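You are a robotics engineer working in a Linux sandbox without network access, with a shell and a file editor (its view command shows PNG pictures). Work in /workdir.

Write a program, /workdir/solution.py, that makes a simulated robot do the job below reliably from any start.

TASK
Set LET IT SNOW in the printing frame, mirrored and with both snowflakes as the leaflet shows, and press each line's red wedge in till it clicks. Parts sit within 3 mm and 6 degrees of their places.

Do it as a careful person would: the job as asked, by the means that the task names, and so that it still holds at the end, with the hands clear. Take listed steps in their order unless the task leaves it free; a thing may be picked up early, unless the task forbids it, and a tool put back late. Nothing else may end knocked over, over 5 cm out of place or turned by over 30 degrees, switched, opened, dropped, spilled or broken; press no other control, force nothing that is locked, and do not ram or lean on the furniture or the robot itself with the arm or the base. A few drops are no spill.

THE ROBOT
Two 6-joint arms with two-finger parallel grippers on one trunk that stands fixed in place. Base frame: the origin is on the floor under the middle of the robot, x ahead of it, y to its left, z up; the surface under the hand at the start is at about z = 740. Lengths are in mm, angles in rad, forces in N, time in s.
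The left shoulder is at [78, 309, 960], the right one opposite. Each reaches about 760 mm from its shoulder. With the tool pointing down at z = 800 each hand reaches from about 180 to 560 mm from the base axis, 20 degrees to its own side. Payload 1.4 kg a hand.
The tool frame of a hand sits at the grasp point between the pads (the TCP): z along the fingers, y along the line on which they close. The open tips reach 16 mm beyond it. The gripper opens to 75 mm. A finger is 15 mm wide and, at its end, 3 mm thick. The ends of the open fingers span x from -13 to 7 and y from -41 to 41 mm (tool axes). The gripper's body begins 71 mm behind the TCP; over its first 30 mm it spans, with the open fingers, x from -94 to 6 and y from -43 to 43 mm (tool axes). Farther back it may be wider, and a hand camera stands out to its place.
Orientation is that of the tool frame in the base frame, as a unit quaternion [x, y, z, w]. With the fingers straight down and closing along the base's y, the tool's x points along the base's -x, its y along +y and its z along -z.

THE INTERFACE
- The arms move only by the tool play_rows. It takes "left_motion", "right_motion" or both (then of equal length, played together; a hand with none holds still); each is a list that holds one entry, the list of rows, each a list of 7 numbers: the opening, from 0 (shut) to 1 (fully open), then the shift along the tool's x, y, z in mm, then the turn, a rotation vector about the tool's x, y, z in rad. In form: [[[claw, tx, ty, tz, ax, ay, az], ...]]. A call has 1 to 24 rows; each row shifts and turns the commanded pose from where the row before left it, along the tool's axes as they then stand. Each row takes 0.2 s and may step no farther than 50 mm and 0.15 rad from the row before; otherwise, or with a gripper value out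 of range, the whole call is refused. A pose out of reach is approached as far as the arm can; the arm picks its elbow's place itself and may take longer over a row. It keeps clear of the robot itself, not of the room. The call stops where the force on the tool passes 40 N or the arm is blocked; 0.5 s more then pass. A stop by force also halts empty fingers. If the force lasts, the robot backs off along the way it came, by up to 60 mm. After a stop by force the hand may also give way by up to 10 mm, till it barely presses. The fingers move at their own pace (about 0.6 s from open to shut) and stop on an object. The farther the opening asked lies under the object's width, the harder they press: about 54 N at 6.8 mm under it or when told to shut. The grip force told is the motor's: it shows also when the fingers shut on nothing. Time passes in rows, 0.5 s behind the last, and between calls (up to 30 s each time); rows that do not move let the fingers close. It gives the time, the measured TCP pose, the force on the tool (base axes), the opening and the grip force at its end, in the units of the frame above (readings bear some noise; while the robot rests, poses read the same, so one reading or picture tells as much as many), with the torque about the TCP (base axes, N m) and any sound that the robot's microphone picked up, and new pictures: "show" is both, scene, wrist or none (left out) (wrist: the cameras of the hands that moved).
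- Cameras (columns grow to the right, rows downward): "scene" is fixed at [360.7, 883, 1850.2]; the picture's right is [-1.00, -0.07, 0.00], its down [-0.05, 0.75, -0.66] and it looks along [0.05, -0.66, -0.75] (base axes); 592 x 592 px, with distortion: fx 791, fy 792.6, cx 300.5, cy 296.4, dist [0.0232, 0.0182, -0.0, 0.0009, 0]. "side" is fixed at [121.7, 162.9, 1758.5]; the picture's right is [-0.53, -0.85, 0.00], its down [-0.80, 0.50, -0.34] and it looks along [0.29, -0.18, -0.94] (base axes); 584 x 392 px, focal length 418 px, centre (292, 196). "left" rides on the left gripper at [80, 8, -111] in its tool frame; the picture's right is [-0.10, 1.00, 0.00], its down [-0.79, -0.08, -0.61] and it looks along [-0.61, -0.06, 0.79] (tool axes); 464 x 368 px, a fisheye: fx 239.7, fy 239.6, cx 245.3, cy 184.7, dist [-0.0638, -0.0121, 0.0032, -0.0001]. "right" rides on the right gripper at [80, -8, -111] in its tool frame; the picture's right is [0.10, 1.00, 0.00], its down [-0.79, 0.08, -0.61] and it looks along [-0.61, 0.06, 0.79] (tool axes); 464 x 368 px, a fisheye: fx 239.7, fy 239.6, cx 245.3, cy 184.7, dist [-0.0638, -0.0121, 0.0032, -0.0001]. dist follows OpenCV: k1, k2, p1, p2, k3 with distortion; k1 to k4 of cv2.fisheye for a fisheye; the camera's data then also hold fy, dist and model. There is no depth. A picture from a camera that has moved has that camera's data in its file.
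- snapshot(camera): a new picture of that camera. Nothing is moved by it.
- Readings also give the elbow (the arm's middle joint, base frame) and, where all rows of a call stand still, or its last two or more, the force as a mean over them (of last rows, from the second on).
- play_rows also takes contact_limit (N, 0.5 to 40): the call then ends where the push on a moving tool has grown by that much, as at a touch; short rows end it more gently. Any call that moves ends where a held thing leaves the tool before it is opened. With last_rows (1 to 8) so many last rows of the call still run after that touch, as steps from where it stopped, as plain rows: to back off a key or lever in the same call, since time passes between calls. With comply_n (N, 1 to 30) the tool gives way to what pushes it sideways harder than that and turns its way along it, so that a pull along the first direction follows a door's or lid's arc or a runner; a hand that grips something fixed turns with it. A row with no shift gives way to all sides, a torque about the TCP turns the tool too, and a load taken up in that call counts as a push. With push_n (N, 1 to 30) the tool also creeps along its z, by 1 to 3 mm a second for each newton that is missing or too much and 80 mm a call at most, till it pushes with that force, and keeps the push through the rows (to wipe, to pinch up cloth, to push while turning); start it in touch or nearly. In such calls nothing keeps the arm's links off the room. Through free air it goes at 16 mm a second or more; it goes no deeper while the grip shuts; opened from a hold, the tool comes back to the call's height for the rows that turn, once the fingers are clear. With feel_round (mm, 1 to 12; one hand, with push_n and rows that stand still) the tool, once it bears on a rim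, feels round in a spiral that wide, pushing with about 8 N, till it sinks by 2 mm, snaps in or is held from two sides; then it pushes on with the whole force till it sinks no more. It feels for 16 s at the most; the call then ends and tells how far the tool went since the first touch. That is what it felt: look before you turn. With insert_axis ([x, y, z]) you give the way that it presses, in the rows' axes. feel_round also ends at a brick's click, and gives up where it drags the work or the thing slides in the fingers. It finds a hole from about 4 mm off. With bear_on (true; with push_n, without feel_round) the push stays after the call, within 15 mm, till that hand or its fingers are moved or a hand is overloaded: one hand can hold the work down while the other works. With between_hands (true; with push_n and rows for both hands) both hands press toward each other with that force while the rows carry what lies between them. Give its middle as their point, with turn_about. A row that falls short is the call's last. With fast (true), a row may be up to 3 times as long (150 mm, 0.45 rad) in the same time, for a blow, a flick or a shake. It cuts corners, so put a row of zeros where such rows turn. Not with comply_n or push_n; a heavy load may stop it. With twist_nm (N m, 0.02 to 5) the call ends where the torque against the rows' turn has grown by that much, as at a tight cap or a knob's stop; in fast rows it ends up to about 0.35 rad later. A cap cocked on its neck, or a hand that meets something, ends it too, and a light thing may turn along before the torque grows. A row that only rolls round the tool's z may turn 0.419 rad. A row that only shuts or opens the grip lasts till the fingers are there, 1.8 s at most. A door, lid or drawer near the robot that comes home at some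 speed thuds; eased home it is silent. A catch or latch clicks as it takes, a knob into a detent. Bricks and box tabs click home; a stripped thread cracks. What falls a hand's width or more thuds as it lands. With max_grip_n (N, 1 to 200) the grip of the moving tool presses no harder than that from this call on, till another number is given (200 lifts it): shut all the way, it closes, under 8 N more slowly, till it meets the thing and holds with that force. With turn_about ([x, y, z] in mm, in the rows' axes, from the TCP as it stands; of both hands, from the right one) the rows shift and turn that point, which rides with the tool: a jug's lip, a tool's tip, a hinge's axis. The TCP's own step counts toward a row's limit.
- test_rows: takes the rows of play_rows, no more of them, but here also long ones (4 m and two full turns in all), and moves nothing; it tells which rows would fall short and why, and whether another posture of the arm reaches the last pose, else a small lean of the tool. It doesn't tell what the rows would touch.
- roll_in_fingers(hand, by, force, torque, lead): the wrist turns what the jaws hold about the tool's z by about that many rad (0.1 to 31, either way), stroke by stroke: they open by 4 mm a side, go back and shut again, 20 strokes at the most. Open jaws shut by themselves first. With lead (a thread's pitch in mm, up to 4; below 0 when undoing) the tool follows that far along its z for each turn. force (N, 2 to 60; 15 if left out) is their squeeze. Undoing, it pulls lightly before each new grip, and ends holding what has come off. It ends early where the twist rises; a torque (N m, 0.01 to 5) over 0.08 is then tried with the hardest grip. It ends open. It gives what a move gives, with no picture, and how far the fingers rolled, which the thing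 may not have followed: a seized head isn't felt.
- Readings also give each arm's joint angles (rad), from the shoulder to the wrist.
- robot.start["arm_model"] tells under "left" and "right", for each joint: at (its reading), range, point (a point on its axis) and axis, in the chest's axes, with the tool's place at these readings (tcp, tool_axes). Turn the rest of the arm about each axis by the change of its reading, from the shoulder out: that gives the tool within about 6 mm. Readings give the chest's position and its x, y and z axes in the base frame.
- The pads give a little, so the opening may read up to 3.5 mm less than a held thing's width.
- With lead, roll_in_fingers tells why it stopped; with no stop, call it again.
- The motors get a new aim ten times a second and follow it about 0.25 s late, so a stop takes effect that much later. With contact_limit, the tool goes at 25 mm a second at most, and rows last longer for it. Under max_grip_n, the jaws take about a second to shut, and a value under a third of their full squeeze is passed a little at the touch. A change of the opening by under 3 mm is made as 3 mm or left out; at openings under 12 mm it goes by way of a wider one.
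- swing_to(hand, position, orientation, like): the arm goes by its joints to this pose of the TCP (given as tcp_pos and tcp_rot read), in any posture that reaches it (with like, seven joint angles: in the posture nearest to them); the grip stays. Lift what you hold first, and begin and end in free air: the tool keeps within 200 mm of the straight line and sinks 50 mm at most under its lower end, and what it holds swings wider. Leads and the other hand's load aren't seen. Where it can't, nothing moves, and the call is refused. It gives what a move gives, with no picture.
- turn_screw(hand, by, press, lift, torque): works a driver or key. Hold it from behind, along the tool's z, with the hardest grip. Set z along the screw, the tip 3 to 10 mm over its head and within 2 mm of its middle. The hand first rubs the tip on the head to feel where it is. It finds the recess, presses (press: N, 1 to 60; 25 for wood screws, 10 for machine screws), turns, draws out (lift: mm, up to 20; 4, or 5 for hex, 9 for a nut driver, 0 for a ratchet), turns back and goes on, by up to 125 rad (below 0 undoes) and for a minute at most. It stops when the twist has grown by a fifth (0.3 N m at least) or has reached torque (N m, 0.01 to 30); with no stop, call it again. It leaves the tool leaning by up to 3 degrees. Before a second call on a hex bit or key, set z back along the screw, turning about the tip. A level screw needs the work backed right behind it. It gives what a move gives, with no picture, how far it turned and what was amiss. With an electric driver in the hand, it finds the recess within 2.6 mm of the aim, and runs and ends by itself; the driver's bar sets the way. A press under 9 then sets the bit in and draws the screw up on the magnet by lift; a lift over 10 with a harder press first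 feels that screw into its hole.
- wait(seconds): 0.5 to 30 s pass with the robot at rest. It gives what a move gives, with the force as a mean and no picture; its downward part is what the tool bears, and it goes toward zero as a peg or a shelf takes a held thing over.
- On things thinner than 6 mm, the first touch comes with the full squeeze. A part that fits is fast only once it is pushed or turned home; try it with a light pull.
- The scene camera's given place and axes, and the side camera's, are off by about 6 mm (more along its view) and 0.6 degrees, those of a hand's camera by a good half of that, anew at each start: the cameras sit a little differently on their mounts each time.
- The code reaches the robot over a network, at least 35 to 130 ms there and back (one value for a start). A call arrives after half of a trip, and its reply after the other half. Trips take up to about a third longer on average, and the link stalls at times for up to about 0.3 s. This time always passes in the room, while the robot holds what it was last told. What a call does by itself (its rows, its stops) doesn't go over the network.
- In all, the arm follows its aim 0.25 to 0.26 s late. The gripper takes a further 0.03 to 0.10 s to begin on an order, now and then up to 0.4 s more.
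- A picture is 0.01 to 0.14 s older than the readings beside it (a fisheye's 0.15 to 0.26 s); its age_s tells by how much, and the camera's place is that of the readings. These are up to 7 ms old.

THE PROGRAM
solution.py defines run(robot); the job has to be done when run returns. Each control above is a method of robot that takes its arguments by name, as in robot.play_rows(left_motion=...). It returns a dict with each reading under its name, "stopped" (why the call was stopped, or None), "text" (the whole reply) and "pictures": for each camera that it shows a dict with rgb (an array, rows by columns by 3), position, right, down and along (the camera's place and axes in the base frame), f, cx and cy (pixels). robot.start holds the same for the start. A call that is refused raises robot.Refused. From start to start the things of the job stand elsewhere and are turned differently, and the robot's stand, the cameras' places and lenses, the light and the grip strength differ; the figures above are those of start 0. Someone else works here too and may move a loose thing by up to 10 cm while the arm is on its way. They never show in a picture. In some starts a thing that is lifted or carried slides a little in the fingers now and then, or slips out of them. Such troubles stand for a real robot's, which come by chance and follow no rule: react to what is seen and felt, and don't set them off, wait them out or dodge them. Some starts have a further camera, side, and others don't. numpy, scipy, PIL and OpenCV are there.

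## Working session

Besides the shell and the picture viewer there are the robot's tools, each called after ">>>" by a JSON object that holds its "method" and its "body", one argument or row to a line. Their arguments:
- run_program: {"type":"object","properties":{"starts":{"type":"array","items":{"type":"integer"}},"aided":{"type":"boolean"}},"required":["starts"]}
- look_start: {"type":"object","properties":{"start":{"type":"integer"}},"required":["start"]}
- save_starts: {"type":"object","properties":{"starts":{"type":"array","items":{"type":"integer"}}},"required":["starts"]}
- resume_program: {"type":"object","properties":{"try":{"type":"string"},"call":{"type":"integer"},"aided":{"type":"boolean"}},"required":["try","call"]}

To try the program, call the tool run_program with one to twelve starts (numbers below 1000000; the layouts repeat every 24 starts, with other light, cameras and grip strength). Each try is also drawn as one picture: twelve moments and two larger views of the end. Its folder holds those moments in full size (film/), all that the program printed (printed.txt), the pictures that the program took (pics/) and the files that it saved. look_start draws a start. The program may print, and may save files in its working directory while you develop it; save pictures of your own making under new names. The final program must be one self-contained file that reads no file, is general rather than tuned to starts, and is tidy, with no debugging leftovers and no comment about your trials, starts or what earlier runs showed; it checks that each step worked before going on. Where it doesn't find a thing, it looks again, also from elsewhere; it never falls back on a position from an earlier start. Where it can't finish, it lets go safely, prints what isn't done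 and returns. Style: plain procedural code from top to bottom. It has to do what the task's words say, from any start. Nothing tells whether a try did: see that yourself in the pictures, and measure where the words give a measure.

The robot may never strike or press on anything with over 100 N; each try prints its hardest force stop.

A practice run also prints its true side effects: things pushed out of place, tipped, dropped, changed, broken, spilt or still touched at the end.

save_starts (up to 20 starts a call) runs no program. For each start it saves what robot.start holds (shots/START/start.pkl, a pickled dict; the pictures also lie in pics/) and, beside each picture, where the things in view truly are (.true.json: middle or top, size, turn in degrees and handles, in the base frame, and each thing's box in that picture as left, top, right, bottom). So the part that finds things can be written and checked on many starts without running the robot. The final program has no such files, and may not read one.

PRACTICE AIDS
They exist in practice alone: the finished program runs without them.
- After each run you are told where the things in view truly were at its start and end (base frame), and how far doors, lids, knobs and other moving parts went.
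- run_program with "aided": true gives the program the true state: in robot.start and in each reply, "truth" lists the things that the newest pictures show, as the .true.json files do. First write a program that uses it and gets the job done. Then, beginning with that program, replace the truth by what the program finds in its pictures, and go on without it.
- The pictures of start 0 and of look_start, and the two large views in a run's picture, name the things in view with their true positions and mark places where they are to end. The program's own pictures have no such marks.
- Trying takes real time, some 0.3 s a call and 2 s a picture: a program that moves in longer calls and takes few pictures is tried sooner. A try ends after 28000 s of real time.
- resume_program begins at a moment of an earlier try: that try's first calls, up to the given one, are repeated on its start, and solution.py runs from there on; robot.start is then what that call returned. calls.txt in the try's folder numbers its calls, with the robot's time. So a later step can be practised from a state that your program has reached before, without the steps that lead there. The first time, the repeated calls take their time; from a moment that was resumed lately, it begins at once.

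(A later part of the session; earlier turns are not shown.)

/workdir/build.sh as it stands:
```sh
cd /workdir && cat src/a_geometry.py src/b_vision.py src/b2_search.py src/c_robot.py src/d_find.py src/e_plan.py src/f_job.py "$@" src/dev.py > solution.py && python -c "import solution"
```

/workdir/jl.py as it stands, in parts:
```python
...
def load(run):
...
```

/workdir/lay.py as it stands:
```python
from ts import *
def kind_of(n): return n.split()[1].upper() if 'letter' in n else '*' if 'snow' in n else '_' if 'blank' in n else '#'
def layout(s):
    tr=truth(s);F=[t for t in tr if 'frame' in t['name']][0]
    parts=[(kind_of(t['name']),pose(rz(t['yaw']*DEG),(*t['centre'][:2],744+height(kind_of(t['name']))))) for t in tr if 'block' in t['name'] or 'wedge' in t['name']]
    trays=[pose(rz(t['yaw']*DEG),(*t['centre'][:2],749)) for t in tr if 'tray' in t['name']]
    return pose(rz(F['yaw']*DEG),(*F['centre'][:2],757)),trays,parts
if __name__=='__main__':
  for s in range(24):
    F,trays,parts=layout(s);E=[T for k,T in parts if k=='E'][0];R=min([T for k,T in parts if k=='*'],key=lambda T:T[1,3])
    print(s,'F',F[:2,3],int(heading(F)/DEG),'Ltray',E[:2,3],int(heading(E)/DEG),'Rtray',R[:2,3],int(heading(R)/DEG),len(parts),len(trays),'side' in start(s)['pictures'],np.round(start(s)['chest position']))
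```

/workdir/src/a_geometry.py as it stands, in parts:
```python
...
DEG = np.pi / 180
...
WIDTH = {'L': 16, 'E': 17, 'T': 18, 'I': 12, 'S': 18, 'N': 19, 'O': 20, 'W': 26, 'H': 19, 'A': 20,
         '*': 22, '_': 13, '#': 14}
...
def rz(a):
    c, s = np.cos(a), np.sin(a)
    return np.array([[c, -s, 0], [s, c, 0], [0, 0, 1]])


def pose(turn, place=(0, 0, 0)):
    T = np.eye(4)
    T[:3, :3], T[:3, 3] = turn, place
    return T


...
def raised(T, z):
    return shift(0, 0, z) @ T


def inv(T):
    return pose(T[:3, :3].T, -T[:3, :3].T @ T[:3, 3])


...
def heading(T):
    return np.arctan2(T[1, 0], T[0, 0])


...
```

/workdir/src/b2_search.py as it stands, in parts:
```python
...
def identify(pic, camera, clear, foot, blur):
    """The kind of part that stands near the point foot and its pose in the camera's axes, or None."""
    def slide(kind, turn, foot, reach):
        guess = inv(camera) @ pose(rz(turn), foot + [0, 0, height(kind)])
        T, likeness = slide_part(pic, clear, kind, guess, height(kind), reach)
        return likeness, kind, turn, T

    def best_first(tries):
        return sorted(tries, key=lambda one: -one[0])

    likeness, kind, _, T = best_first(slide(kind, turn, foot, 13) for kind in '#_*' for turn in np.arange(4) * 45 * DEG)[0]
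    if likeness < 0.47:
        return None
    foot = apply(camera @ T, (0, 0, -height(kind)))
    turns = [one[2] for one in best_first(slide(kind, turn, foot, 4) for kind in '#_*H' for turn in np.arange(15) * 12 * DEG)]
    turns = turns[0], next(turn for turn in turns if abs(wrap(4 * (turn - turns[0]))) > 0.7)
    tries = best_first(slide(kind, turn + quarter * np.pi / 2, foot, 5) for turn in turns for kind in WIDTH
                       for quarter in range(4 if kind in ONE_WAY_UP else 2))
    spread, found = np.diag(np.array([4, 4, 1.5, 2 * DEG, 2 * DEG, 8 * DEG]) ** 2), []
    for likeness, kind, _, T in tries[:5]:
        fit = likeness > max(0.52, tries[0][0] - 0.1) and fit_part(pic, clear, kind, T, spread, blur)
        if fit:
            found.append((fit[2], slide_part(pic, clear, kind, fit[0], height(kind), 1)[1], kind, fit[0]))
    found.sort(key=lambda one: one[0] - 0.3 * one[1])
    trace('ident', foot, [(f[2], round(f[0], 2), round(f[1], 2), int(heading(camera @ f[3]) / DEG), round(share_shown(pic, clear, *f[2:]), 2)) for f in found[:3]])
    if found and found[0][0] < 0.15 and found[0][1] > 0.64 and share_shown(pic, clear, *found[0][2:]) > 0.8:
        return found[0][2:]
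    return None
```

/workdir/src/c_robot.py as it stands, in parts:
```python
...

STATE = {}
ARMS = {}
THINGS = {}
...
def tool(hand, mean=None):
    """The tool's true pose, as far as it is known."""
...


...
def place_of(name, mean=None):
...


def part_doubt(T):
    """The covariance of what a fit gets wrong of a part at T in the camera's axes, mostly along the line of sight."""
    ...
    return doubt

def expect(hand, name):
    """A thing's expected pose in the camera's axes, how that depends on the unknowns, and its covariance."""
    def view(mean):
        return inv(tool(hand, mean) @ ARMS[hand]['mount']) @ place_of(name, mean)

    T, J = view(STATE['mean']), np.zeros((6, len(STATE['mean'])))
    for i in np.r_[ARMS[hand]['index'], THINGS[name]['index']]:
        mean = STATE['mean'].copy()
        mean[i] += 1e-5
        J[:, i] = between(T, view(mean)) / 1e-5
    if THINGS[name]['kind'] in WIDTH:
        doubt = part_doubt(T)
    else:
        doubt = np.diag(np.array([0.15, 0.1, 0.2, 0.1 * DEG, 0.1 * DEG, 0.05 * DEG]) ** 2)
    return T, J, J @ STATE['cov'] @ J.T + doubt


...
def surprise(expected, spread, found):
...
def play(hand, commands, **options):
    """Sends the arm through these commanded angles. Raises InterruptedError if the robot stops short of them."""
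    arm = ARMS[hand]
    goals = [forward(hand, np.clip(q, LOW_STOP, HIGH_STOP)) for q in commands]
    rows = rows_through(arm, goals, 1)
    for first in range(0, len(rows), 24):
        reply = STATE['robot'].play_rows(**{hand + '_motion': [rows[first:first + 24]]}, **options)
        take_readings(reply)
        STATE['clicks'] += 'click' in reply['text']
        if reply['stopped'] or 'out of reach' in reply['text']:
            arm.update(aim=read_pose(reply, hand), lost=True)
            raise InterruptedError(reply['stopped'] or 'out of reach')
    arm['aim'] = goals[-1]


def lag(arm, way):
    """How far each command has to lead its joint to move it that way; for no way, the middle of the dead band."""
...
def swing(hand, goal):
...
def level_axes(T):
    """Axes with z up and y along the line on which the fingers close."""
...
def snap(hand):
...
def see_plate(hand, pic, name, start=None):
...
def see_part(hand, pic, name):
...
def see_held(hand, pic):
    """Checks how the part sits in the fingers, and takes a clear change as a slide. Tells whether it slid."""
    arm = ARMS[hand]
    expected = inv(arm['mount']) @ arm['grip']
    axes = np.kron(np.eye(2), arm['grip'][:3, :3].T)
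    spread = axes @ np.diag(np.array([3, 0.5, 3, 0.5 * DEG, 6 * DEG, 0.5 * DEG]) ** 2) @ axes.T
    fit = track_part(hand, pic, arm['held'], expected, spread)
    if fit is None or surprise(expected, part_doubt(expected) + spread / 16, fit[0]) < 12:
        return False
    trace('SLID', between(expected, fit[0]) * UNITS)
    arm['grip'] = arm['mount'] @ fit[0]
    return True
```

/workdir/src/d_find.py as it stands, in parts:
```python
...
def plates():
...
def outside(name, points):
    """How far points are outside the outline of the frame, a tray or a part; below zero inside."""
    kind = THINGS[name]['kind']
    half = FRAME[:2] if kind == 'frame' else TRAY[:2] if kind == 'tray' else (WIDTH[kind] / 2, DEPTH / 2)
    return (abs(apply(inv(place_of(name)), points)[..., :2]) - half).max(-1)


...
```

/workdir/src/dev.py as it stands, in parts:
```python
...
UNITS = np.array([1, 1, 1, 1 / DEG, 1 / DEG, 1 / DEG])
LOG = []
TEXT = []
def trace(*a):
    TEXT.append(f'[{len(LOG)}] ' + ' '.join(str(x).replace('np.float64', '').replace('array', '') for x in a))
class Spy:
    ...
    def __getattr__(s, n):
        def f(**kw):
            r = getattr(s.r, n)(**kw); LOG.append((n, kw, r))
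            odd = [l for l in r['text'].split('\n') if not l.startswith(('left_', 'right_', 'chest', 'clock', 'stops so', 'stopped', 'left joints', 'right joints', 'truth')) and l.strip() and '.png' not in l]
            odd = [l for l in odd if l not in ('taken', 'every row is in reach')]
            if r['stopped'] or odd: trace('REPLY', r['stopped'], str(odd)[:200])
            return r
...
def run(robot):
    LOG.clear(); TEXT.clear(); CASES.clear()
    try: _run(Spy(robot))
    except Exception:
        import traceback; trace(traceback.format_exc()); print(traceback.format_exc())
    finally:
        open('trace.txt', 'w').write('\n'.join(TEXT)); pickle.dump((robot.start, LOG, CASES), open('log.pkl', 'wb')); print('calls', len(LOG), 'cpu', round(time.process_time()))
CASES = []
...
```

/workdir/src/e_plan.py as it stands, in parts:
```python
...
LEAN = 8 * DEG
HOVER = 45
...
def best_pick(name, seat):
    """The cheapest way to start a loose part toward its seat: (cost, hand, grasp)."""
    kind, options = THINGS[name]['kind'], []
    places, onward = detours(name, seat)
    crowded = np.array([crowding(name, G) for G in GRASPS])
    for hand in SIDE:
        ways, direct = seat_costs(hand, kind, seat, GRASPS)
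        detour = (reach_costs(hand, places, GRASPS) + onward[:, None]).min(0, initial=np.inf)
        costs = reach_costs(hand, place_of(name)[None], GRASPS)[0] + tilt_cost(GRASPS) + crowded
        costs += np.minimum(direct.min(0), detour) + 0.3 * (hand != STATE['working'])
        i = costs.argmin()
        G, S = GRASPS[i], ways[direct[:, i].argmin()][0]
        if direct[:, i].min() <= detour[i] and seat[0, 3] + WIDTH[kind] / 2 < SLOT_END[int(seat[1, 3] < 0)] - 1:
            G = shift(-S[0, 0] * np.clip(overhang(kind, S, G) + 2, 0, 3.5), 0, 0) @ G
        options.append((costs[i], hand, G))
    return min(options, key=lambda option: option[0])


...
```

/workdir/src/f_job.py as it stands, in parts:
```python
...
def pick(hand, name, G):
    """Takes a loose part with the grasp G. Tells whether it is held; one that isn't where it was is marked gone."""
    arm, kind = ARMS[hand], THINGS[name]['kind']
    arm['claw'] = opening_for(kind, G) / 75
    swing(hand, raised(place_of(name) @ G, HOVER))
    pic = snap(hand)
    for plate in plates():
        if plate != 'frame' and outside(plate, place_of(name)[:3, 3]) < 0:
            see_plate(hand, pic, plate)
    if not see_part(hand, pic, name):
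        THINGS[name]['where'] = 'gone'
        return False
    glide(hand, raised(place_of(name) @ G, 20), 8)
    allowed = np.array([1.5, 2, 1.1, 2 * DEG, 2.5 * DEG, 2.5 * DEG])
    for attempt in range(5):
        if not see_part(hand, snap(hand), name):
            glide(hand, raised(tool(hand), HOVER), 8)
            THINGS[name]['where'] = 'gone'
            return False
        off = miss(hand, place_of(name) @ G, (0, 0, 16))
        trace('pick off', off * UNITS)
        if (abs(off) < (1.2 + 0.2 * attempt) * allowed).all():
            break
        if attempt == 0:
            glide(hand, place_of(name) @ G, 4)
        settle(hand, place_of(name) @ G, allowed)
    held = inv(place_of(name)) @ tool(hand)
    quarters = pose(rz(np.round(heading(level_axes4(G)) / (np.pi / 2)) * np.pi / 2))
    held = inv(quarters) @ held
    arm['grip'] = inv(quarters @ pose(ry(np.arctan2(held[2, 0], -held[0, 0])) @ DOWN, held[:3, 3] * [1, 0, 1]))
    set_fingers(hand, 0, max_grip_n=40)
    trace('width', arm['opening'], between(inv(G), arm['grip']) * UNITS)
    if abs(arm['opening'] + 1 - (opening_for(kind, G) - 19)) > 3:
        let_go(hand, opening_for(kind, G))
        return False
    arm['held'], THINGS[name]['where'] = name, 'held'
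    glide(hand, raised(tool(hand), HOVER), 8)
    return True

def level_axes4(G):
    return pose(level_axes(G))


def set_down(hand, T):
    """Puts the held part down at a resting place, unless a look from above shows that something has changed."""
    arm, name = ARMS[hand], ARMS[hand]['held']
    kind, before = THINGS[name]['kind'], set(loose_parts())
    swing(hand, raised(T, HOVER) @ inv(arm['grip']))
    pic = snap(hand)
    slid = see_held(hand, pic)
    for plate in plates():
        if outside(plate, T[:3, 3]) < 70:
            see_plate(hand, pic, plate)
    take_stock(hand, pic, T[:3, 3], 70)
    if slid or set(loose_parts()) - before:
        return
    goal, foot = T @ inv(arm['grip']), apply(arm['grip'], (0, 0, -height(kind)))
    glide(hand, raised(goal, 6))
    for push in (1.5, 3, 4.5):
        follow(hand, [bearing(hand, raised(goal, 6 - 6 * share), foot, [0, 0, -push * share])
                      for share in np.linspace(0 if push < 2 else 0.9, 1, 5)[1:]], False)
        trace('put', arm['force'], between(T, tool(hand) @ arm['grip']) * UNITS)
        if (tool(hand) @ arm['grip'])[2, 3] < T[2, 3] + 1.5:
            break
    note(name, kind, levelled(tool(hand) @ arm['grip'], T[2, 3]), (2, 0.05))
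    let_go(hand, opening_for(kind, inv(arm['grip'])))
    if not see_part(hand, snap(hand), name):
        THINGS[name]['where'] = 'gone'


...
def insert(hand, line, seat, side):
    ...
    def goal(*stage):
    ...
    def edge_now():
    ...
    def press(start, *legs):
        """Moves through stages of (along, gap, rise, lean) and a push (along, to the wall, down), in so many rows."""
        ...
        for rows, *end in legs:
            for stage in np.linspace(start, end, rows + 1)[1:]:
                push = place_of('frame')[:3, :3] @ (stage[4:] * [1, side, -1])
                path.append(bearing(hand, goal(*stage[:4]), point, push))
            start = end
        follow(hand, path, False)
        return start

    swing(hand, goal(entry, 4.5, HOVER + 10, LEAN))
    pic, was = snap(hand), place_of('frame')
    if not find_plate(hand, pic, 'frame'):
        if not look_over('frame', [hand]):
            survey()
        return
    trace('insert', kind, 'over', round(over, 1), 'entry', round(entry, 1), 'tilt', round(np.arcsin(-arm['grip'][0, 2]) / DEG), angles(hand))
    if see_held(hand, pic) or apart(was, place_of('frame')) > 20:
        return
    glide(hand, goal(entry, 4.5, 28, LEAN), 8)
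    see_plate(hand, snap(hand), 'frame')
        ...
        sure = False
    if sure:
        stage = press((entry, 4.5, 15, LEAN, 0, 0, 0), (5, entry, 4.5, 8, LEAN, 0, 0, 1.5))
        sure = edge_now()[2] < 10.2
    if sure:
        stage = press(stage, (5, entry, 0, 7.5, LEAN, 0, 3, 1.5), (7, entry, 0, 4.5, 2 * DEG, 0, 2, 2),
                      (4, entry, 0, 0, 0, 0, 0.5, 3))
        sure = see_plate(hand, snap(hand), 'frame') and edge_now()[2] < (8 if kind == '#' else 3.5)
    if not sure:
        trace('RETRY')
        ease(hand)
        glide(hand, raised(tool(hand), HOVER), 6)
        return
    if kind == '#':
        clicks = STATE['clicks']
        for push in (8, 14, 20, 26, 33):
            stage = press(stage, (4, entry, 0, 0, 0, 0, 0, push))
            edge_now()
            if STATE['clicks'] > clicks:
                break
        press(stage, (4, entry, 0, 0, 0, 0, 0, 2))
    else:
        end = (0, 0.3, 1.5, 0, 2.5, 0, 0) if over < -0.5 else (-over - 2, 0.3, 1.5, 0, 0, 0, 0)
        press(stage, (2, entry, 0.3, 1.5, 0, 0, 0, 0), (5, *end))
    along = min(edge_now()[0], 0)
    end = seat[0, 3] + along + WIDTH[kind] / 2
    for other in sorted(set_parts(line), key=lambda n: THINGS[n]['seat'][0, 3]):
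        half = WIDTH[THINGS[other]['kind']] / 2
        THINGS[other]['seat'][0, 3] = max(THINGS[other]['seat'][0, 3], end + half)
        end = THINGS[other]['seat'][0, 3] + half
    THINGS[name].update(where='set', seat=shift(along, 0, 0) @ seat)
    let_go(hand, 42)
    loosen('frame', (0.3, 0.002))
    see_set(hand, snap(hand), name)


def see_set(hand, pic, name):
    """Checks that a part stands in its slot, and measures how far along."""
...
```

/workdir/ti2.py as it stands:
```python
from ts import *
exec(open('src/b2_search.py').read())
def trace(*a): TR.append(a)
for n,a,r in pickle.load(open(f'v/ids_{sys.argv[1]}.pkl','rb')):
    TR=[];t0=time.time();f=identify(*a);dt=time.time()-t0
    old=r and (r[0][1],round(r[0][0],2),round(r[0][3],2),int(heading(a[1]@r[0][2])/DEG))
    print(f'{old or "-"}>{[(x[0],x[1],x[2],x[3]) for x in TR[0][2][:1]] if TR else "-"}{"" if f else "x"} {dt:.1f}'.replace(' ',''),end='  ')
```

```bash
cd /workdir; ls runs | tail -5; grep -n -E "REPLY|STOP" runs/013_start2/trace.txt | head -30; grep -n -A32 "insert # " runs/013_start2/trace.txt | cut -c1-170 | head -80
```

```text
011_start2
012_start12
012_start4
013_start2
replay
472:[292] REPLY None ['heard: snap']
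702:[512] REPLY None ['heard: snap']
706:[515] REPLY stopped in row 5 (left hand): the arm was blocked; the commanded pose is now the measured one []
707:[515] STOP stopped in row 5 (left hand): the arm was blocked; the commanded pose is now the measured one
714:[530] REPLY stopped in row 10 (left hand): the held thing left the tool; the commanded pose is now the measured one ['heard: thud']
715:[530] STOP stopped in row 10 (left hand): the held thing left the tool; the commanded pose is now the measured one
449:[271] insert # over -1.0 entry -1.5 tilt 0 [ 0.6   0.61  1.64  0.76  0.05 -1.24]
450-[271] part #40 0.78 (0.03, (1.2), ([ 2.03, -0.04, -1.85, -0.02,  2.87, -0.15]))
451-[273] plate frame ((0.88), (2.0), ([ 0.98, -0.58,  0.1 , -0.09, -0.12,  0.15]))
452-[276] plate frame ((0.89), (5.3), ([-0.87, -0.5 ,  0.12, -0.04, -0.17, -0.34]))
453-[276] part #40 0.69 (0.07, (3.3), ([ 1.24, -0.17,  0.05, -0.45,  7.84,  0.36]))
454-[276] SLID [ 1.24 -0.17  0.05 -0.45  7.84  0.36]
455-[276] edge [-1.8   4.   14.66] [ 7.39 -7.84  1.17] F [-0.04 -0.28 -0.2 ]
456-[276] RETRY
457-[278] --- deliver 0.2 1 [373.79 -22.51 773.7 ]
458-[281] find frame [(0.88)] ((1.0), ([ 0.43, -0.39,  0.71, -0.06, -0.15,  0.1 ]))
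459-[281] plate frame ((0.88), (0.5), ([ 0.44, -0.39,  0.67, -0.09, -0.11,  0.08]))
460:[281] insert # over 0.4 entry -1.7 tilt 8 [ 0.66  0.56  1.71  0.69 -0.09 -1.3 ]
461-[281] part #40 0.76 (0.02, (3.5), ([ 0.48,  0.18, -1.38,  0.33, -6.96, -0.62]))
462-[283] plate frame ((0.88), (0.3), ([ 0.27, -0.2 ,  0.31, -0.04, -0.06,  0.05]))
463-[285] plate frame ((0.87), (0.9), ([ 0.18, -0.19,  0.22, -0.04, -0.13, -0.03]))
464-[285] part #40 0.6 (0.17, (2.7), ([-0.58, -0.33,  1.01,  0.28,  3.89, -0.57]))
465-[285] edge [-2.85  4.6  16.01] [ 7.95  0.07 -0.24] F [-0.56 -0.42 -1.  ]
466-[286] edge [-2.12  3.64  9.32] [ 7.67  0.06 -0.03] F [ 0.16 -0.38  3.2 ]
467-[288] plate frame ((0.89), (0.3), ([-0.14, -0.1 ,  0.3 , -0.  ,  0.04,  0.08]))
468-[288] edge [-0.48  0.06  2.66] [-0.39 -0.7  -0.02] F [0.13 1.84 3.7 ]
469-[289] edge [-0.67  0.55  1.01] [-0.12 -0.61 -0.01] F [-0.1 -0.7 10.8]
470-[290] edge [-0.21  0.77  0.21] [-0.07 -0.58  0.06] F [-0.3 -0.1 13.3]
471-[291] edge [ 0.07  0.44 -0.63] [-0.08 -0.52  0.1 ] F [-1.17 -1.11 18.3 ]
472-[292] REPLY None ['heard: snap']
473-[292] edge [-0.4   0.45 -2.8 ] [-0.05 -0.01  0.17] F [-1.5   0.01 21.8 ]
474-[293] edge [ 0.67 -3.41 -6.99] [-0.78 -0.2   0.08] F [-0.31 -1.1  26.  ]
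475-[294] edge [-0.6   1.82  0.29] [ 0.33 -0.11  0.03] F [0.55 0.78 0.4 ]
476-[298] plate frame ((0.87), (1.6), ([ 0.87, -1.16,  1.33, -0.2 , -0.13,  0.05]))
477-[298] part #40 0.79 (0.02, (2.6), ([ 1.96, -0.03,  0.49, -0.08, -0.4 , -0.71]))
478-[298] ===== pick * *38 right 0.0
479-[302] plate tray 1 ((0.78), (12.6), ([ 1.33,  0.66, -0.76,  0.12,  0.55, -0.02]))
480-[302] part *38 0.79 (0.09, (29.7), ([-2.82,  0.01,  1.43,  0.27, -0.37, -0.15]))
481-[304] part *38 0.8 (0.13, (0.8), ([-0.64,  0.21, -0.36,  1.08,  0.4 ,  0.04]))
482-[304] pick off [  1.28  -0.75 -19.98   0.17   0.     0.34]
483-[306] part *38 0.82 (0.06, (1.5), ([-0.54, -0.2 ,  1.04, -0.37,  1.39, -0.42]))
484-[306] pick off [ 0.99  0.13  0.   -0.01 -0.08 -0.07]
485-[307] width 23.0 [ 0.98  0.    0.01  0.   -0.08  0.  ]
486-[308] --- deliver 0.0 1 [317.08  78.9  774.  ]
487-[312] find frame [(0.9)] ((9.7), ([ 0.4 , -1.09,  1.75,  0.14, -0.27, -0.22]))
488-[312] plate frame ((0.9), (3.0), ([ 0.41, -1.03,  1.74, -0.2 , -0.32, -0.19]))
489-[312] insert * over -9 entry -6.0 tilt 0 [ 0.86  0.71  1.49  0.81  0.01 -1.5 ]
490-[312] part *38 0.76 (0.05, (0.5), ([ 0.63,  0.09, -0.96,  0.23,  0.88, -0.18]))
491-[314] plate frame ((0.85), (2.6), ([ 1.04, -0.57,  0.88, -0.08, -0.09,  0.16]))
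492-[316] plate frame ((0.87), (2.5), ([ 0.76, -0.16,  0.31, -0.01, -0.05, -0.09]))
--
692:[502] insert # over -1.9 entry -1.1 tilt 10 [-0.63  0.86  1.17  0.95 -0.13  0.02]
693-[502] part #12 0.81 (0.03, (6.3), ([ 0.12, -0.04,  0.31, -1.02,  2.03,  0.7 ]))
694-[504] plate frame ((0.93), (0.8), ([-0.28,  0.44, -0.13,  0.14,  0.06, -0.07]))
695-[507] plate frame ((0.93), (1.1), ([-0.29,  0.55, -0.02,  0.12,  0.07, -0.07]))
696-[507] part #12 0.67 (0.16, (1.6), ([ 0.16, -0.  ,  0.81, -0.29,  5.8 ,  0.25]))
697-[507] edge [-0.93  4.13 16.05] [7.78 0.06 0.13] F [-1.12  0.33 -0.5 ]
698-[508] edge [0.27 3.86 8.41] [ 7.79 -0.17  0.24] F [-2.26 -0.2   3.3 ]
699-[510] plate frame ((0.9), (0.8), ([-0.03,  0.72,  0.16,  0.2 ,  0.01, -0.05]))
700-[510] edge [ 0.26 -0.09  1.39] [ 0.11 -0.11  0.33] F [-2.42 -0.08  5.3 ]
701-[511] edge [0.54 0.76 0.29] [ 0.26 -0.19  0.27] F [-2.15  0.96  9.4 ]
702-[512] REPLY None ['heard: snap']
703-[512] edge [-0.94  1.15 -1.77] [0.32 0.05 0.25] F [-0.93  0.93 12.8 ]
704-[513] edge [-0.53  1.37 -2.91] [ 0.36 -0.02  0.35] F [ 0.41  0.56 19.7 ]
705-[514] edge [-0.05  1.11 -3.84] [ 0.43 -0.15  0.41] F [-1.43 -0.93 24.6 ]
706-[515] REPLY stopped in row 5 (left hand): the arm was blocked; the commanded pose is now the measured one []
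707-[515] STOP stopped in row 5 (left hand): the arm was blocked; the commanded pose is now the measured one
708-[517] --- deliver 0.2 -1 [417.52   6.73 773.75]
709-[520] find frame [(0.7)] ((170.9), ([-7.66, -1.28,  8.47,  0.09, -0.05,  0.79]))
710-[520] plate frame ((0.84), (81.9), ([ 7.41,  0.01, 10.22,  0.35,  2.92, -0.48]))
711-[523] find frame [(0.33), (0.22)] ((2.8), ([-2.11,  8.17, -0.29, -0.  ,  0.46, -3.97]))
712-[526] find frame [(0.32), (0.5)] ((4.6), ([25.57,  8.42,  2.77, -0.22,  0.17, 11.51]))
713-[529] find frame [(0.29)] ((7.1), ([11.4 , 11.24, -2.89,  0.  ,  0.2 , -9.15]))
714-[530] REPLY stopped in row 10 (left hand): the held thing left the tool; the commanded pose is now the measured one ['heard: thud']
715-[530] STOP stopped in row 10 (left hand): the held thing left the tool; the commanded pose is now the measured one
716-[535] find frame [(0.33), (0.74)] ((10.7), ([ 93.54,   1.15,   2.48,   0.3 ,  -0.09, -37.35]))
717-[535] plate frame ((0.74), (7.3), ([ 93.63,   1.08,   2.36,   0.35,   0.25, -37.36]))
718-[535] part L42 0.26 None
719-[535] ident [147.75  78.9  740.  ] [('N', 0.05, 0.54, 0, (0.94)), ('H', 0.05, 0.54, 0, (0.95)), ('E', 0.05, 0.53, 0, (0.95))]
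720-[535] ident [291.75 168.9  757.  ] []
721-[535] ident [339.75   6.9  757.  ] []
722-[535] ident [205.75  94.9  740.  ] [('L', 0.11, 0.59, -152, (1.0)), ('_', 0.07, 0.42, 17, (1.0))]
723-[535] ident [321.75 116.9  757.  ] []
724-[535] ident [339.75  56.9  757.  ] []
```

```bash
cd /workdir; python - <<'E'
import re
def sub(path, a, b):
    s=open(path).read(); assert s.count(a)==1, (path, a, s.count(a)); open(path,'w').write(s.replace(a,b))
sub('src/b2_search.py', """    likeness, kind, _, T = best_first(slide(kind, turn, foot, 13) for kind in '#_*' for turn in np.arange(4) * 45 * DEG)[0]
    if likeness < 0.47:""", """    likeness, kind, _, T = best_first(slide(kind, turn, foot, 13) for kind in '#_*I' for turn in np.arange(6) * 30 * DEG)[0]
    if likeness < 0.42:""")
sub('src/b2_search.py', "in tries[:5]:", "in tries[:7]:")
sub('src/c_robot.py', "STATE['clicks'] += 'click' in reply['text']", "STATE['clicks'] += any(sound in reply['text'].partition('heard:')[2] for sound in ('click', 'snap'))")
sub('src/c_robot.py', """    if THINGS[name]['kind'] in WIDTH:
        doubt = part_doubt(T)
    else:
        doubt = np.diag(np.array([0.15, 0.1, 0.2, 0.1 * DEG, 0.1 * DEG, 0.05 * DEG]) ** 2)
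""", """    doubt = np.diag(np.square(PLATE_DOUBT[name == 'frame'])) if name in plates() else part_doubt(T)
""".replace("np.diag(np.square(PLATE_DOUBT[name == 'frame'])) if name in plates() else part_doubt(T)", "part_doubt(T) if kind in WIDTH else np.diag(np.square(PLATE_DOUBT[kind]))").replace("    doubt =", "    kind = THINGS[name]['kind']\n    doubt ="))
sub('src/c_robot.py', "STATE = {}\n", """# What a fit gets wrong of the frame's pose and of a tray's, whose rim's edges look much alike.
PLATE_DOUBT = {'frame': (0.15, 0.1, 0.2, 0.1 * DEG, 0.1 * DEG, 0.05 * DEG), 'tray': (3, 3, 4, 1.5 * DEG, 1.5 * DEG, DEG)}

STATE = {}
""")
sub('src/c_robot.py', """    if fit is None or surprise(expected, part_doubt(expected) + spread / 16, fit[0]) < 12:
        return False""", """    doubt = part_doubt(expected) * (2 if THINGS[arm['held']]['kind'] == '#' else 1) + spread / 16
    if fit is None or fit[2] > 0.1 or surprise(expected, doubt, fit[0]) < 14:
        return False""")
E
cat ts.py | head -20; python ti2.py 012_start4; echo; python ti2.py 012_start12
```

```text
import os;os.environ['OMP_NUM_THREADS']='1'
exec(open('src/a_geometry.py').read()+open('src/b_vision.py').read())
import pickle,json,glob,time,sys
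np.set_printoptions(precision=2,suppress=True,linewidth=170)
def start(s): return pickle.load(open(f'shots/{s}/start.pkl','rb'))
def truth(s):
    T={}
    for f in glob.glob(f'shots/{s}/pics/*.true.json'):
        for t in json.load(open(f))['things']: T[(t['name'],tuple(t['centre']))]=t
    return list(T.values())
if __name__=='__main__':
    ims=[]
    for s in range(24):
        pic=start(s)['pictures']['scene'];x,y=np.meshgrid(np.arange(900,130,-5.),np.arange(650,-750,-5.),indexing='ij')
        P=apply(inv(camera_pose(pic)),np.stack([x,y,0*x+750],-1));im=sample(pic['rgb'],project(pic,P));cv2.putText(im,str(s),(3,14),0,.5,(0,255,255));ims.append(im)
    cv2.imwrite('v/a.png',np.vstack([np.hstack(ims[i:i+4]) for i in range(0,24,4)])[...,::-1])
('#',0.01,0.83,31)>[('#',0.01,0.81,30)]1.2  ('_',0.01,0.81,35)>[('_',0.01,0.82,35)]1.4  ('*',0.05,0.83,30)>[('*',0.05,0.84,30)]1.9  ('A',0.03,0.73,-145)>[('A',0.03,0.83,-145)]1.9  ('E',0.02,0.81,31)>[('E',0.02,0.82,31)]1.7  ('N',0.08,0.73,30)>[('A',0.18,0.74,-152)]x1.4  ->-x0.2  ->-x0.2  ('W',0.02,0.84,-58)>[('W',0.02,0.84,-58)]1.6  ('L',0.27,0.49,121)>[('I',0.09,0.71,123)]x1.3  ->[]x0.9  ('#',0.1,0.46,140)>[('H',0.07,0.58,136)]x1.5  ('T',0.02,0.75,-121)>[('T',0.01,0.78,-121)]1.1  ('O',0.02,0.77,55)>[('O',0.02,0.81,54)]1.2  ('_',0.15,0.57,148)>[('*',0.03,0.75,58)]1.3  ('S',0.02,0.67,55)>[('S',0.02,0.71,-124)]1.6  ('L',0.02,0.76,-127)>[('L',0.02,0.78,-127)]1.2  ('H',0.02,0.75,55)>[('H',0.02,0.77,55)]x1.4  ('T',0.02,0.8,-123)>[('T',0.02,0.81,-123)]1.1  ->-x0.2  ('#',0.01,0.87,57)>[('#',0.01,0.88,57)]1.2  ('L',0.04,0.49,-27)>[('L',0.03,0.53,-32)]x1.4  ->-x0.2  ->[]x0.9  ->-x0.2  ('E',0.05,0.47,-30)>[]x1.1  ->-x0.2  ->-x0.2  ->-x0.2  ('I',0.2,0.46,60)>[]x1.0  ->-x0.2  
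('T',0.02,0.82,-100)>[('T',0.02,0.8,-100)]1.2  ('*',0.04,0.72,80)>[('*',0.04,0.73,80)]1.4  ('O',0.02,0.83,76)>[('O',0.02,0.83,76)]1.5  ('T',0.02,0.78,-101)>[('T',0.02,0.8,-101)]1.3  ('L',0.02,0.81,-103)>[('L',0.02,0.82,-104)]1.3  ('S',0.04,0.73,74)>[('S',0.04,0.74,74)]1.4  ('H',0.03,0.8,77)>[('H',0.03,0.82,77)]1.6  ('#',0.03,0.74,79)>[('#',0.03,0.84,79)]x1.6  ->-x0.2  ->-x0.2  ->-x0.2  ->-x0.2  ->-x0.2  ('T',0.06,0.46,-104)>[('E',0.05,0.54,51)]x1.4  ->-x0.2  ->-x0.2  ->-x0.2  ->-x0.2  ->-x0.2  ->-x0.2  ->-x0.2  ->-x0.2  ('#',0.01,0.78,79)>[('#',0.01,0.8,79)]1.3  ('N',0.03,0.8,76)>[('N',0.03,0.81,76)]1.3  ('_',0.02,0.76,81)>[('_',0.02,0.78,81)]1.2  ('W',0.04,0.76,-9)>[('W',0.04,0.78,-9)]1.3  ('E',0.08,0.73,77)>[('E',0.07,0.77,77)]1.2  ('*',0.04,0.75,77)>[('*',0.04,0.77,77)]1.7  ('A',0.03,0.8,-99)>[('A',0.03,0.82,-99)]1.2  ->-x0.2  ->[]x1.1  ->-x0.2  ('I',0.07,0.7,-15)>[('I',0.07,0.77,164)]1.7  ->-x0.2  ('L',0.06,0.49,12)>[('L',0.06,0.56,36)]x1.6  ->-x0.2  ->-x0.2  ->-x0.2  
```

```bash
cd /workdir; cat far.py; cat tp.py; python far.py 4 11 13 22; ls shots | wc -l; python - <<'E'
import json
d=json.load(open('/workdir/shots/4/pics/000_scene.true.json')) if __import__('os').path.exists('/workdir/shots/4/pics/000_scene.true.json') else None
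print(str(d)[:1500])
E
```

```text
from lay import *
ims=[]
for s in map(int,sys.argv[1:]):
    pic=start(s)['pictures']['scene'];k=2.2;x,y=np.meshgrid(np.arange(950,100,-k),np.arange(420,-700,-k),indexing='ij')
    P=apply(inv(camera_pose(pic)),np.stack([x,y,0*x+742],-1));im=sample(pic['rgb'],project(pic,P));im=(255*np.clip(im/np.percentile(im,99),0,1)**.8).astype(np.uint8)
    px=lambda p:(int((420-p[1])/k),int((950-p[0])/k))
    for h in SIDE:
        for r in (540,640): cv2.circle(im,px(shoulder(h)),int(r/k),(0,255,0) if h=='right' else (0,255,255),1)
    for kk,T in layout(s)[2]: cv2.putText(im,kk,px(T[:2,3]),0,.4,(255,0,255),1)
    cv2.putText(im,str(s),(3,14),0,.5,(255,255,0));ims.append(im)
cv2.imwrite('v/a.png',np.vstack([np.hstack(ims[i:i+2]) for i in range(0,len(ims),2)])[...,::-1])
import os;os.environ['OMP_NUM_THREADS']='1'
import sys,time
exec(''.join(open(f'src/{f}.py').read() for f in ('a_geometry','b_vision','b2_search','c_robot','d_find','e_plan')))
import lay
def trace(*a): pass
def setup(s):
    class R: start=lay.start(s)
    begin(R);F,trays,parts=lay.layout(s)
    note('frame','frame',F,(1,.01))
    E=[T for k,T in parts if k=='E'][0];Rr=min([T for k,T in parts if k=='*'],key=lambda T:T[1,3])
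    for n,T in (('tray 1',E),('tray 2',Rr)): note(n,'tray',levelled(T,749),(1,.01))
    for k,T in parts: note(k+str(len(THINGS)),k,T,(1,.01))
if __name__=='__main__':
  for s in map(int,sys.argv[1:]) if sys.argv[1:] else range(24):
    setup(s);out=[];t0=time.time()
    for line in (0,1):
        for place,kind in enumerate(LINES[line]):
            seat=seat_of(line,place);txt=''
            for leg in range(3):
                (cost,hand,G),name=min([(best_pick(n,seat),n) for n in loose_parts() if THINGS[n]['kind']==kind],key=lambda o:o[0][0])
                if leg==0: txt=f'{kind}{cost:.0f}'
                if cost==np.inf: THINGS[name]['where']='gone';break
                txt+=hand[0].upper()+(f'{np.arcsin(-G[2,0])/DEG:.0f}' if abs(G[2,0])>.01 else '')+('x' if abs(G[1,1])<.5 else '')
                STATE['working']=hand;ARMS[hand].update(held=name,grip=inv(G));THINGS[name]['where']='held'
                c,T,side=best_delivery(hand,seat);ARMS[hand]['held']=None
                if side: THINGS[name].update(where='set',seat=T);break
                note(name,kind,T,(1,.01))
            out.append(txt)
    print(s,' '.join(out),f'{time.time()-t0:.0f}s',flush=True)
24
{'time_s': 0.0, 'things': [{'name': 'printing frame', 'centre': [498.0, -335.0, 748.0], 'size': [190.0, 115.0, 17.0], 'yaw': 33.0, 'tilt': 0, 'foot_top_z': [740.0, 757.0], 'box': [257, 303, 403, 387]}, {'name': 'letter l block', 'centre': [328.0, -457.0, 756.0], 'size': [16.0, 24.0, 23.0], 'yaw': -126.0, 'tilt': 0, 'foot_top_z': [744.0, 767.0], 'box': [425, 287, 444, 306]}, {'name': 'letter e block', 'centre': [698.0, -142.0, 756.0], 'size': [17.0, 24.0, 23.0], 'yaw': 30.0, 'tilt': 0, 'foot_top_z': [744.0, 767.0], 'box': [167, 411, 187, 438]}, {'name': 'letter t block', 'centre': [213.0, -516.0, 756.0],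 'size': [18.0, 24.0, 23.0], 'yaw': -123.0, 'tilt': 0, 'foot_top_z': [744.0, 767.0], 'box': [490, 269, 508, 287]}, {'name': 'blank space block', 'centre': [616.0, -117.0, 754.0], 'size': [13.0, 24.0, 20.0], 'yaw': -146.0, 'tilt': 0, 'foot_top_z': [744.0, 763.0], 'box': [228, 426, 247, 451]}, {'name': 'letter i block', 'centre': [779.0, -167.0, 756.0], 'size': [12.0, 24.0, 23.0], 'yaw': -55.0, 'tilt': 0, 'foot_top_z': [744.0, 767.0], 'box': [108, 399, 131, 422]}, {'name': 'letter t block', 'centre': [244.0, -469.0, 756.0], 'size': [18.0, 24.0, 23.0], 'yaw': -121.0, 'tilt': 0, 'foot_top_z': [744.0, 767.0], 'box': [476, 283, 495, 303]}, {'name': 'snowflake block', 'centre': [650.0, -172.0, 756.0], 'size': [22.0, 24.0, 23.0], 'yaw': -150.0, 'tilt': 0, 'foot_top_z': [744.0, 767.0], 'box': [204, 396, 228, 424]}, {'name': 'letter s block', 'centre': [351.0, -539.0, 756.0], 'size': [18
```

View /workdir/v/a.png

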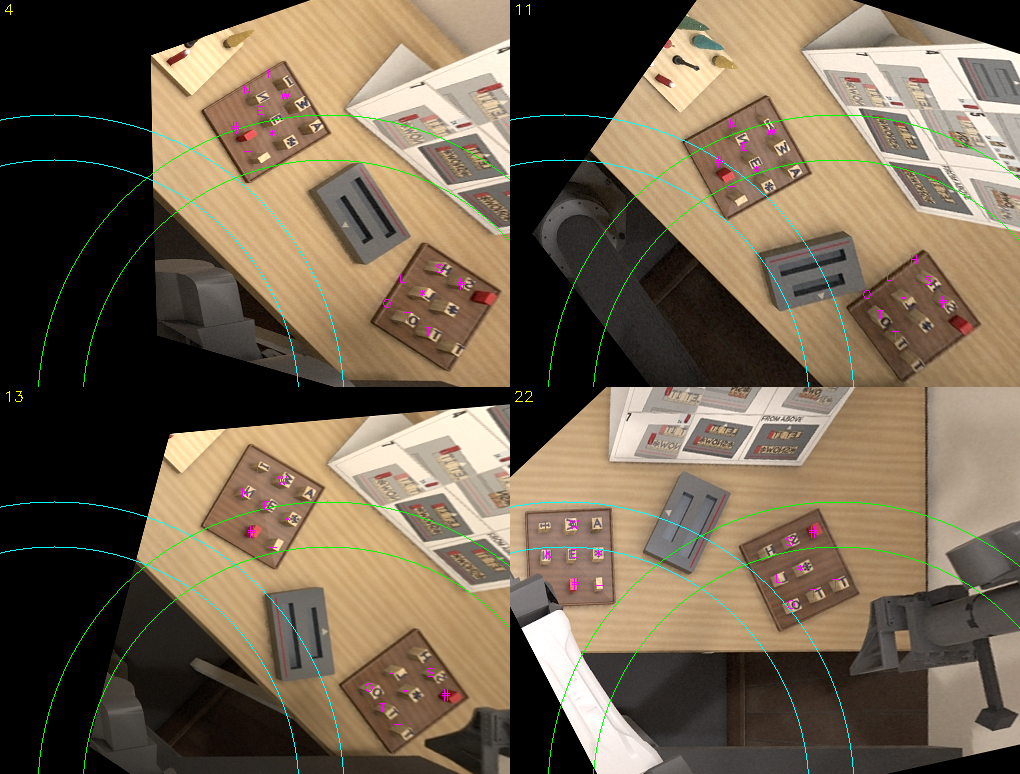

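```bash
cd /workdir; python - <<'E'
def sub(path, a, b):
    s=open(path).read(); assert s.count(a)==1, (path, a, s.count(a)); open(path,'w').write(s.replace(a,b))
f='src/f_job.py'
sub(f, """    pic = snap(hand)
    for plate in plates():
        if plate != 'frame' and outside(plate, place_of(name)[:3, 3]) < 0:
            see_plate(hand, pic, plate)
    if not see_part(hand, pic, name):
""", """    if not see_part(hand, snap(hand), name):
""")
sub(f, """    held = inv(place_of(name)) @ tool(hand)
    quarters = pose(rz(np.round(heading(level_axes4(G)) / (np.pi / 2)) * np.pi / 2))
    held = inv(quarters) @ held
    arm['grip'] = inv(quarters @ pose(""", """    square = pose(level_axes(G))
    held = inv(place_of(name) @ square) @ tool(hand)
    arm['grip'] = inv(square @ pose(""")
sub(f, """def level_axes4(G):
    return pose(level_axes(G))


""", "")
sub(f, """    for plate in plates():
        if outside(plate, T[:3, 3]) < 70:
            see_plate(hand, pic, plate)
    take_stock""", """    take_stock""")
sub(f, """    swing(hand, goal(entry, 4.5, HOVER + 10, LEAN))
    pic, was = snap(hand), place_of('frame')
""", """    swing(hand, goal(entry, 4.5, HOVER + 10, LEAN))
    pic, was, clicks = snap(hand), place_of('frame'), STATE['clicks']
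""")
sub(f, """    if not sure:
        trace('RETRY')""", """    if not sure and STATE['clicks'] == clicks:
        trace('RETRY')""")
sub(f, """        clicks = STATE['clicks']
        for push in (8, 14, 20, 26, 33):
            stage = press(stage, (4, entry, 0, 0, 0, 0, 0, push))
            edge_now()
            if STATE['clicks'] > clicks:
                break
        press(stage, (4, entry, 0, 0, 0, 0, 0, 2))
""", """        try:
            for push in (9, 14, 19, 25):
                if STATE['clicks'] == clicks:
                    stage = press(stage, (4, entry, 0, 0, 0, 0, 0, push))
                    edge_now()
            press(stage, (3, entry, 0, 0, 0, 0, 0, 2))
        except InterruptedError:
            pass
        THINGS[name]['clicked'] = STATE['clicks'] > clicks
""")
sub(f, """    see_set(hand, snap(hand), name)

""", """    if not see_set(hand, snap(hand), name):
        trace('UNSEEN', name)

""")
sub('src/e_plan.py', """        options.append((costs[i], hand, G))""", """        options.append((costs[i], hand, raised(G, 1.5 * (kind in '_#'))))""")
sub('src/c_robot.py', """            raise InterruptedError(reply['stopped'] or 'out of reach')
    arm['aim'] = goals[-1]
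""", """            raise InterruptedError(reply['stopped'] or 'out of reach')
    arm['aim'] = goals[-1]
    if arm['held'] and arm['opening'] < 7:
        raise InterruptedError('the fingers are empty')
""")
sub('src/dev.py', """            r = getattr(s.r, n)(**kw); LOG.append((n, kw, r))
""", """            t0 = time.time(); r = getattr(s.r, n)(**kw); LOG.append((n, kw, r)); WALL.append((n, time.time() - t0, r.get('clock'), time.process_time()))
""")
sub('src/dev.py', "LOG = []\n", "LOG = []\nWALL = []\n")
sub('src/dev.py', "print('calls', len(LOG), 'cpu', round(time.process_time()))", "pickle.dump(WALL, open('wall.pkl', 'wb')); print('calls', len(LOG), 'cpu', round(time.process_time()), {k: round(sum(w[1] for w in WALL if w[0] == k)) for k in {w[0] for w in WALL}})")
E
bash build.sh
```

```text
(no output)
```

>>> {"method": "run_program", "body": {
  "starts": [0]
}}

```text
start 0: the program ran to its end; ended at 1171 s after 749 calls; force stops 0; side effects: typ o13 is still touched; picture: runs/014_start0/film.png
truly, at the start (base frame, mm): printing frame middle [549.0, 32.0, 748.0], turned 3.0 degrees; letter l block middle [446.0, -175.0, 756.0], turned -76.0 degrees; letter e block middle [527.0, 266.0, 756.0], turned 91.0 degrees; letter t block middle [417.0, -301.0, 756.0], turned -73.0 degrees; blank space block middle [466.0, 207.0, 754.0], turned -85.0 degrees; letter i block middle [587.0, 326.0, 756.0], turned 6.0 degrees; letter t block middle [401.0, -247.0, 756.0], turned -71.0 degrees; snowflake block middle [530.0, 210.0, 756.0], turned -88.0 degrees; letter s block middle [523.0, -211.0, 756.0], turned 104.0 degrees; letter n block middle [523.0, 322.0, 756.0], turned -90.0 degrees; letter o block middle [385.0, -194.0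, 756.0], turned -75.0 degrees; letter w block middle [590.0, 270.0, 756.0], turned 4.0 degrees; snowflake block middle [462.0, -229.0, 756.0], turned -71.0 degrees; locking wedge middle [539.0, -264.0, 754.0], turned -73.0 degrees; locking wedge middle [463.0, 263.0, 754.0], turned -87.0 degrees; shallow type tray middle [462.0, -229.0, 744.0], turned -73.0 degrees
truly, at the end (base frame, mm): printing frame middle [549.0, 32.0, 748.0], turned 3.0 degrees; letter l block middle [595.0, 58.0, 758.0], turned 3.0 degrees; letter e block middle [579.0, 57.0, 758.0], turned 3.0 degrees; letter t block middle [517.0, 54.0, 758.0], turned 3.0 degrees; blank space block middle [545.0, 56.0, 756.0], turned 3.0 degrees; letter i block middle [532.0, 55.0, 758.0], turned 3.0 degrees; letter t block middle [561.0, 57.0, 758.0], turned 3.0 degrees; snowflake block middle [611.0, 11.0, 758.0], turned 3.0 degrees; letter s block middle [591.0, 10.0, 758.0], turned -177.0 degrees; letter n block middle [572.0, 9.0, 758.0], turned 3.0 degrees; letter o block middle [295.0, -391.0, 883.0], turned 163.0 degrees; letter w block middle [590.0, 270.0, 756.0], turned 4.0 degrees; snowflake block middle [462.0, -229.0, 756.0], turned -71.0 degrees; locking wedge middle [500.0, 53.0, 756.0], turned 2.0 degrees; locking wedge middle [547.0, 287.0, 754.0], turned -84.0 degrees; shallow type tray middle [462.0, -229.0, 744.0], turned -73.0 degrees
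Not done: line 2 from place 4 on.
calls 749 cpu 108 {'test_rows': 37, 'snapshot': 192, 'play_rows': 921}
```

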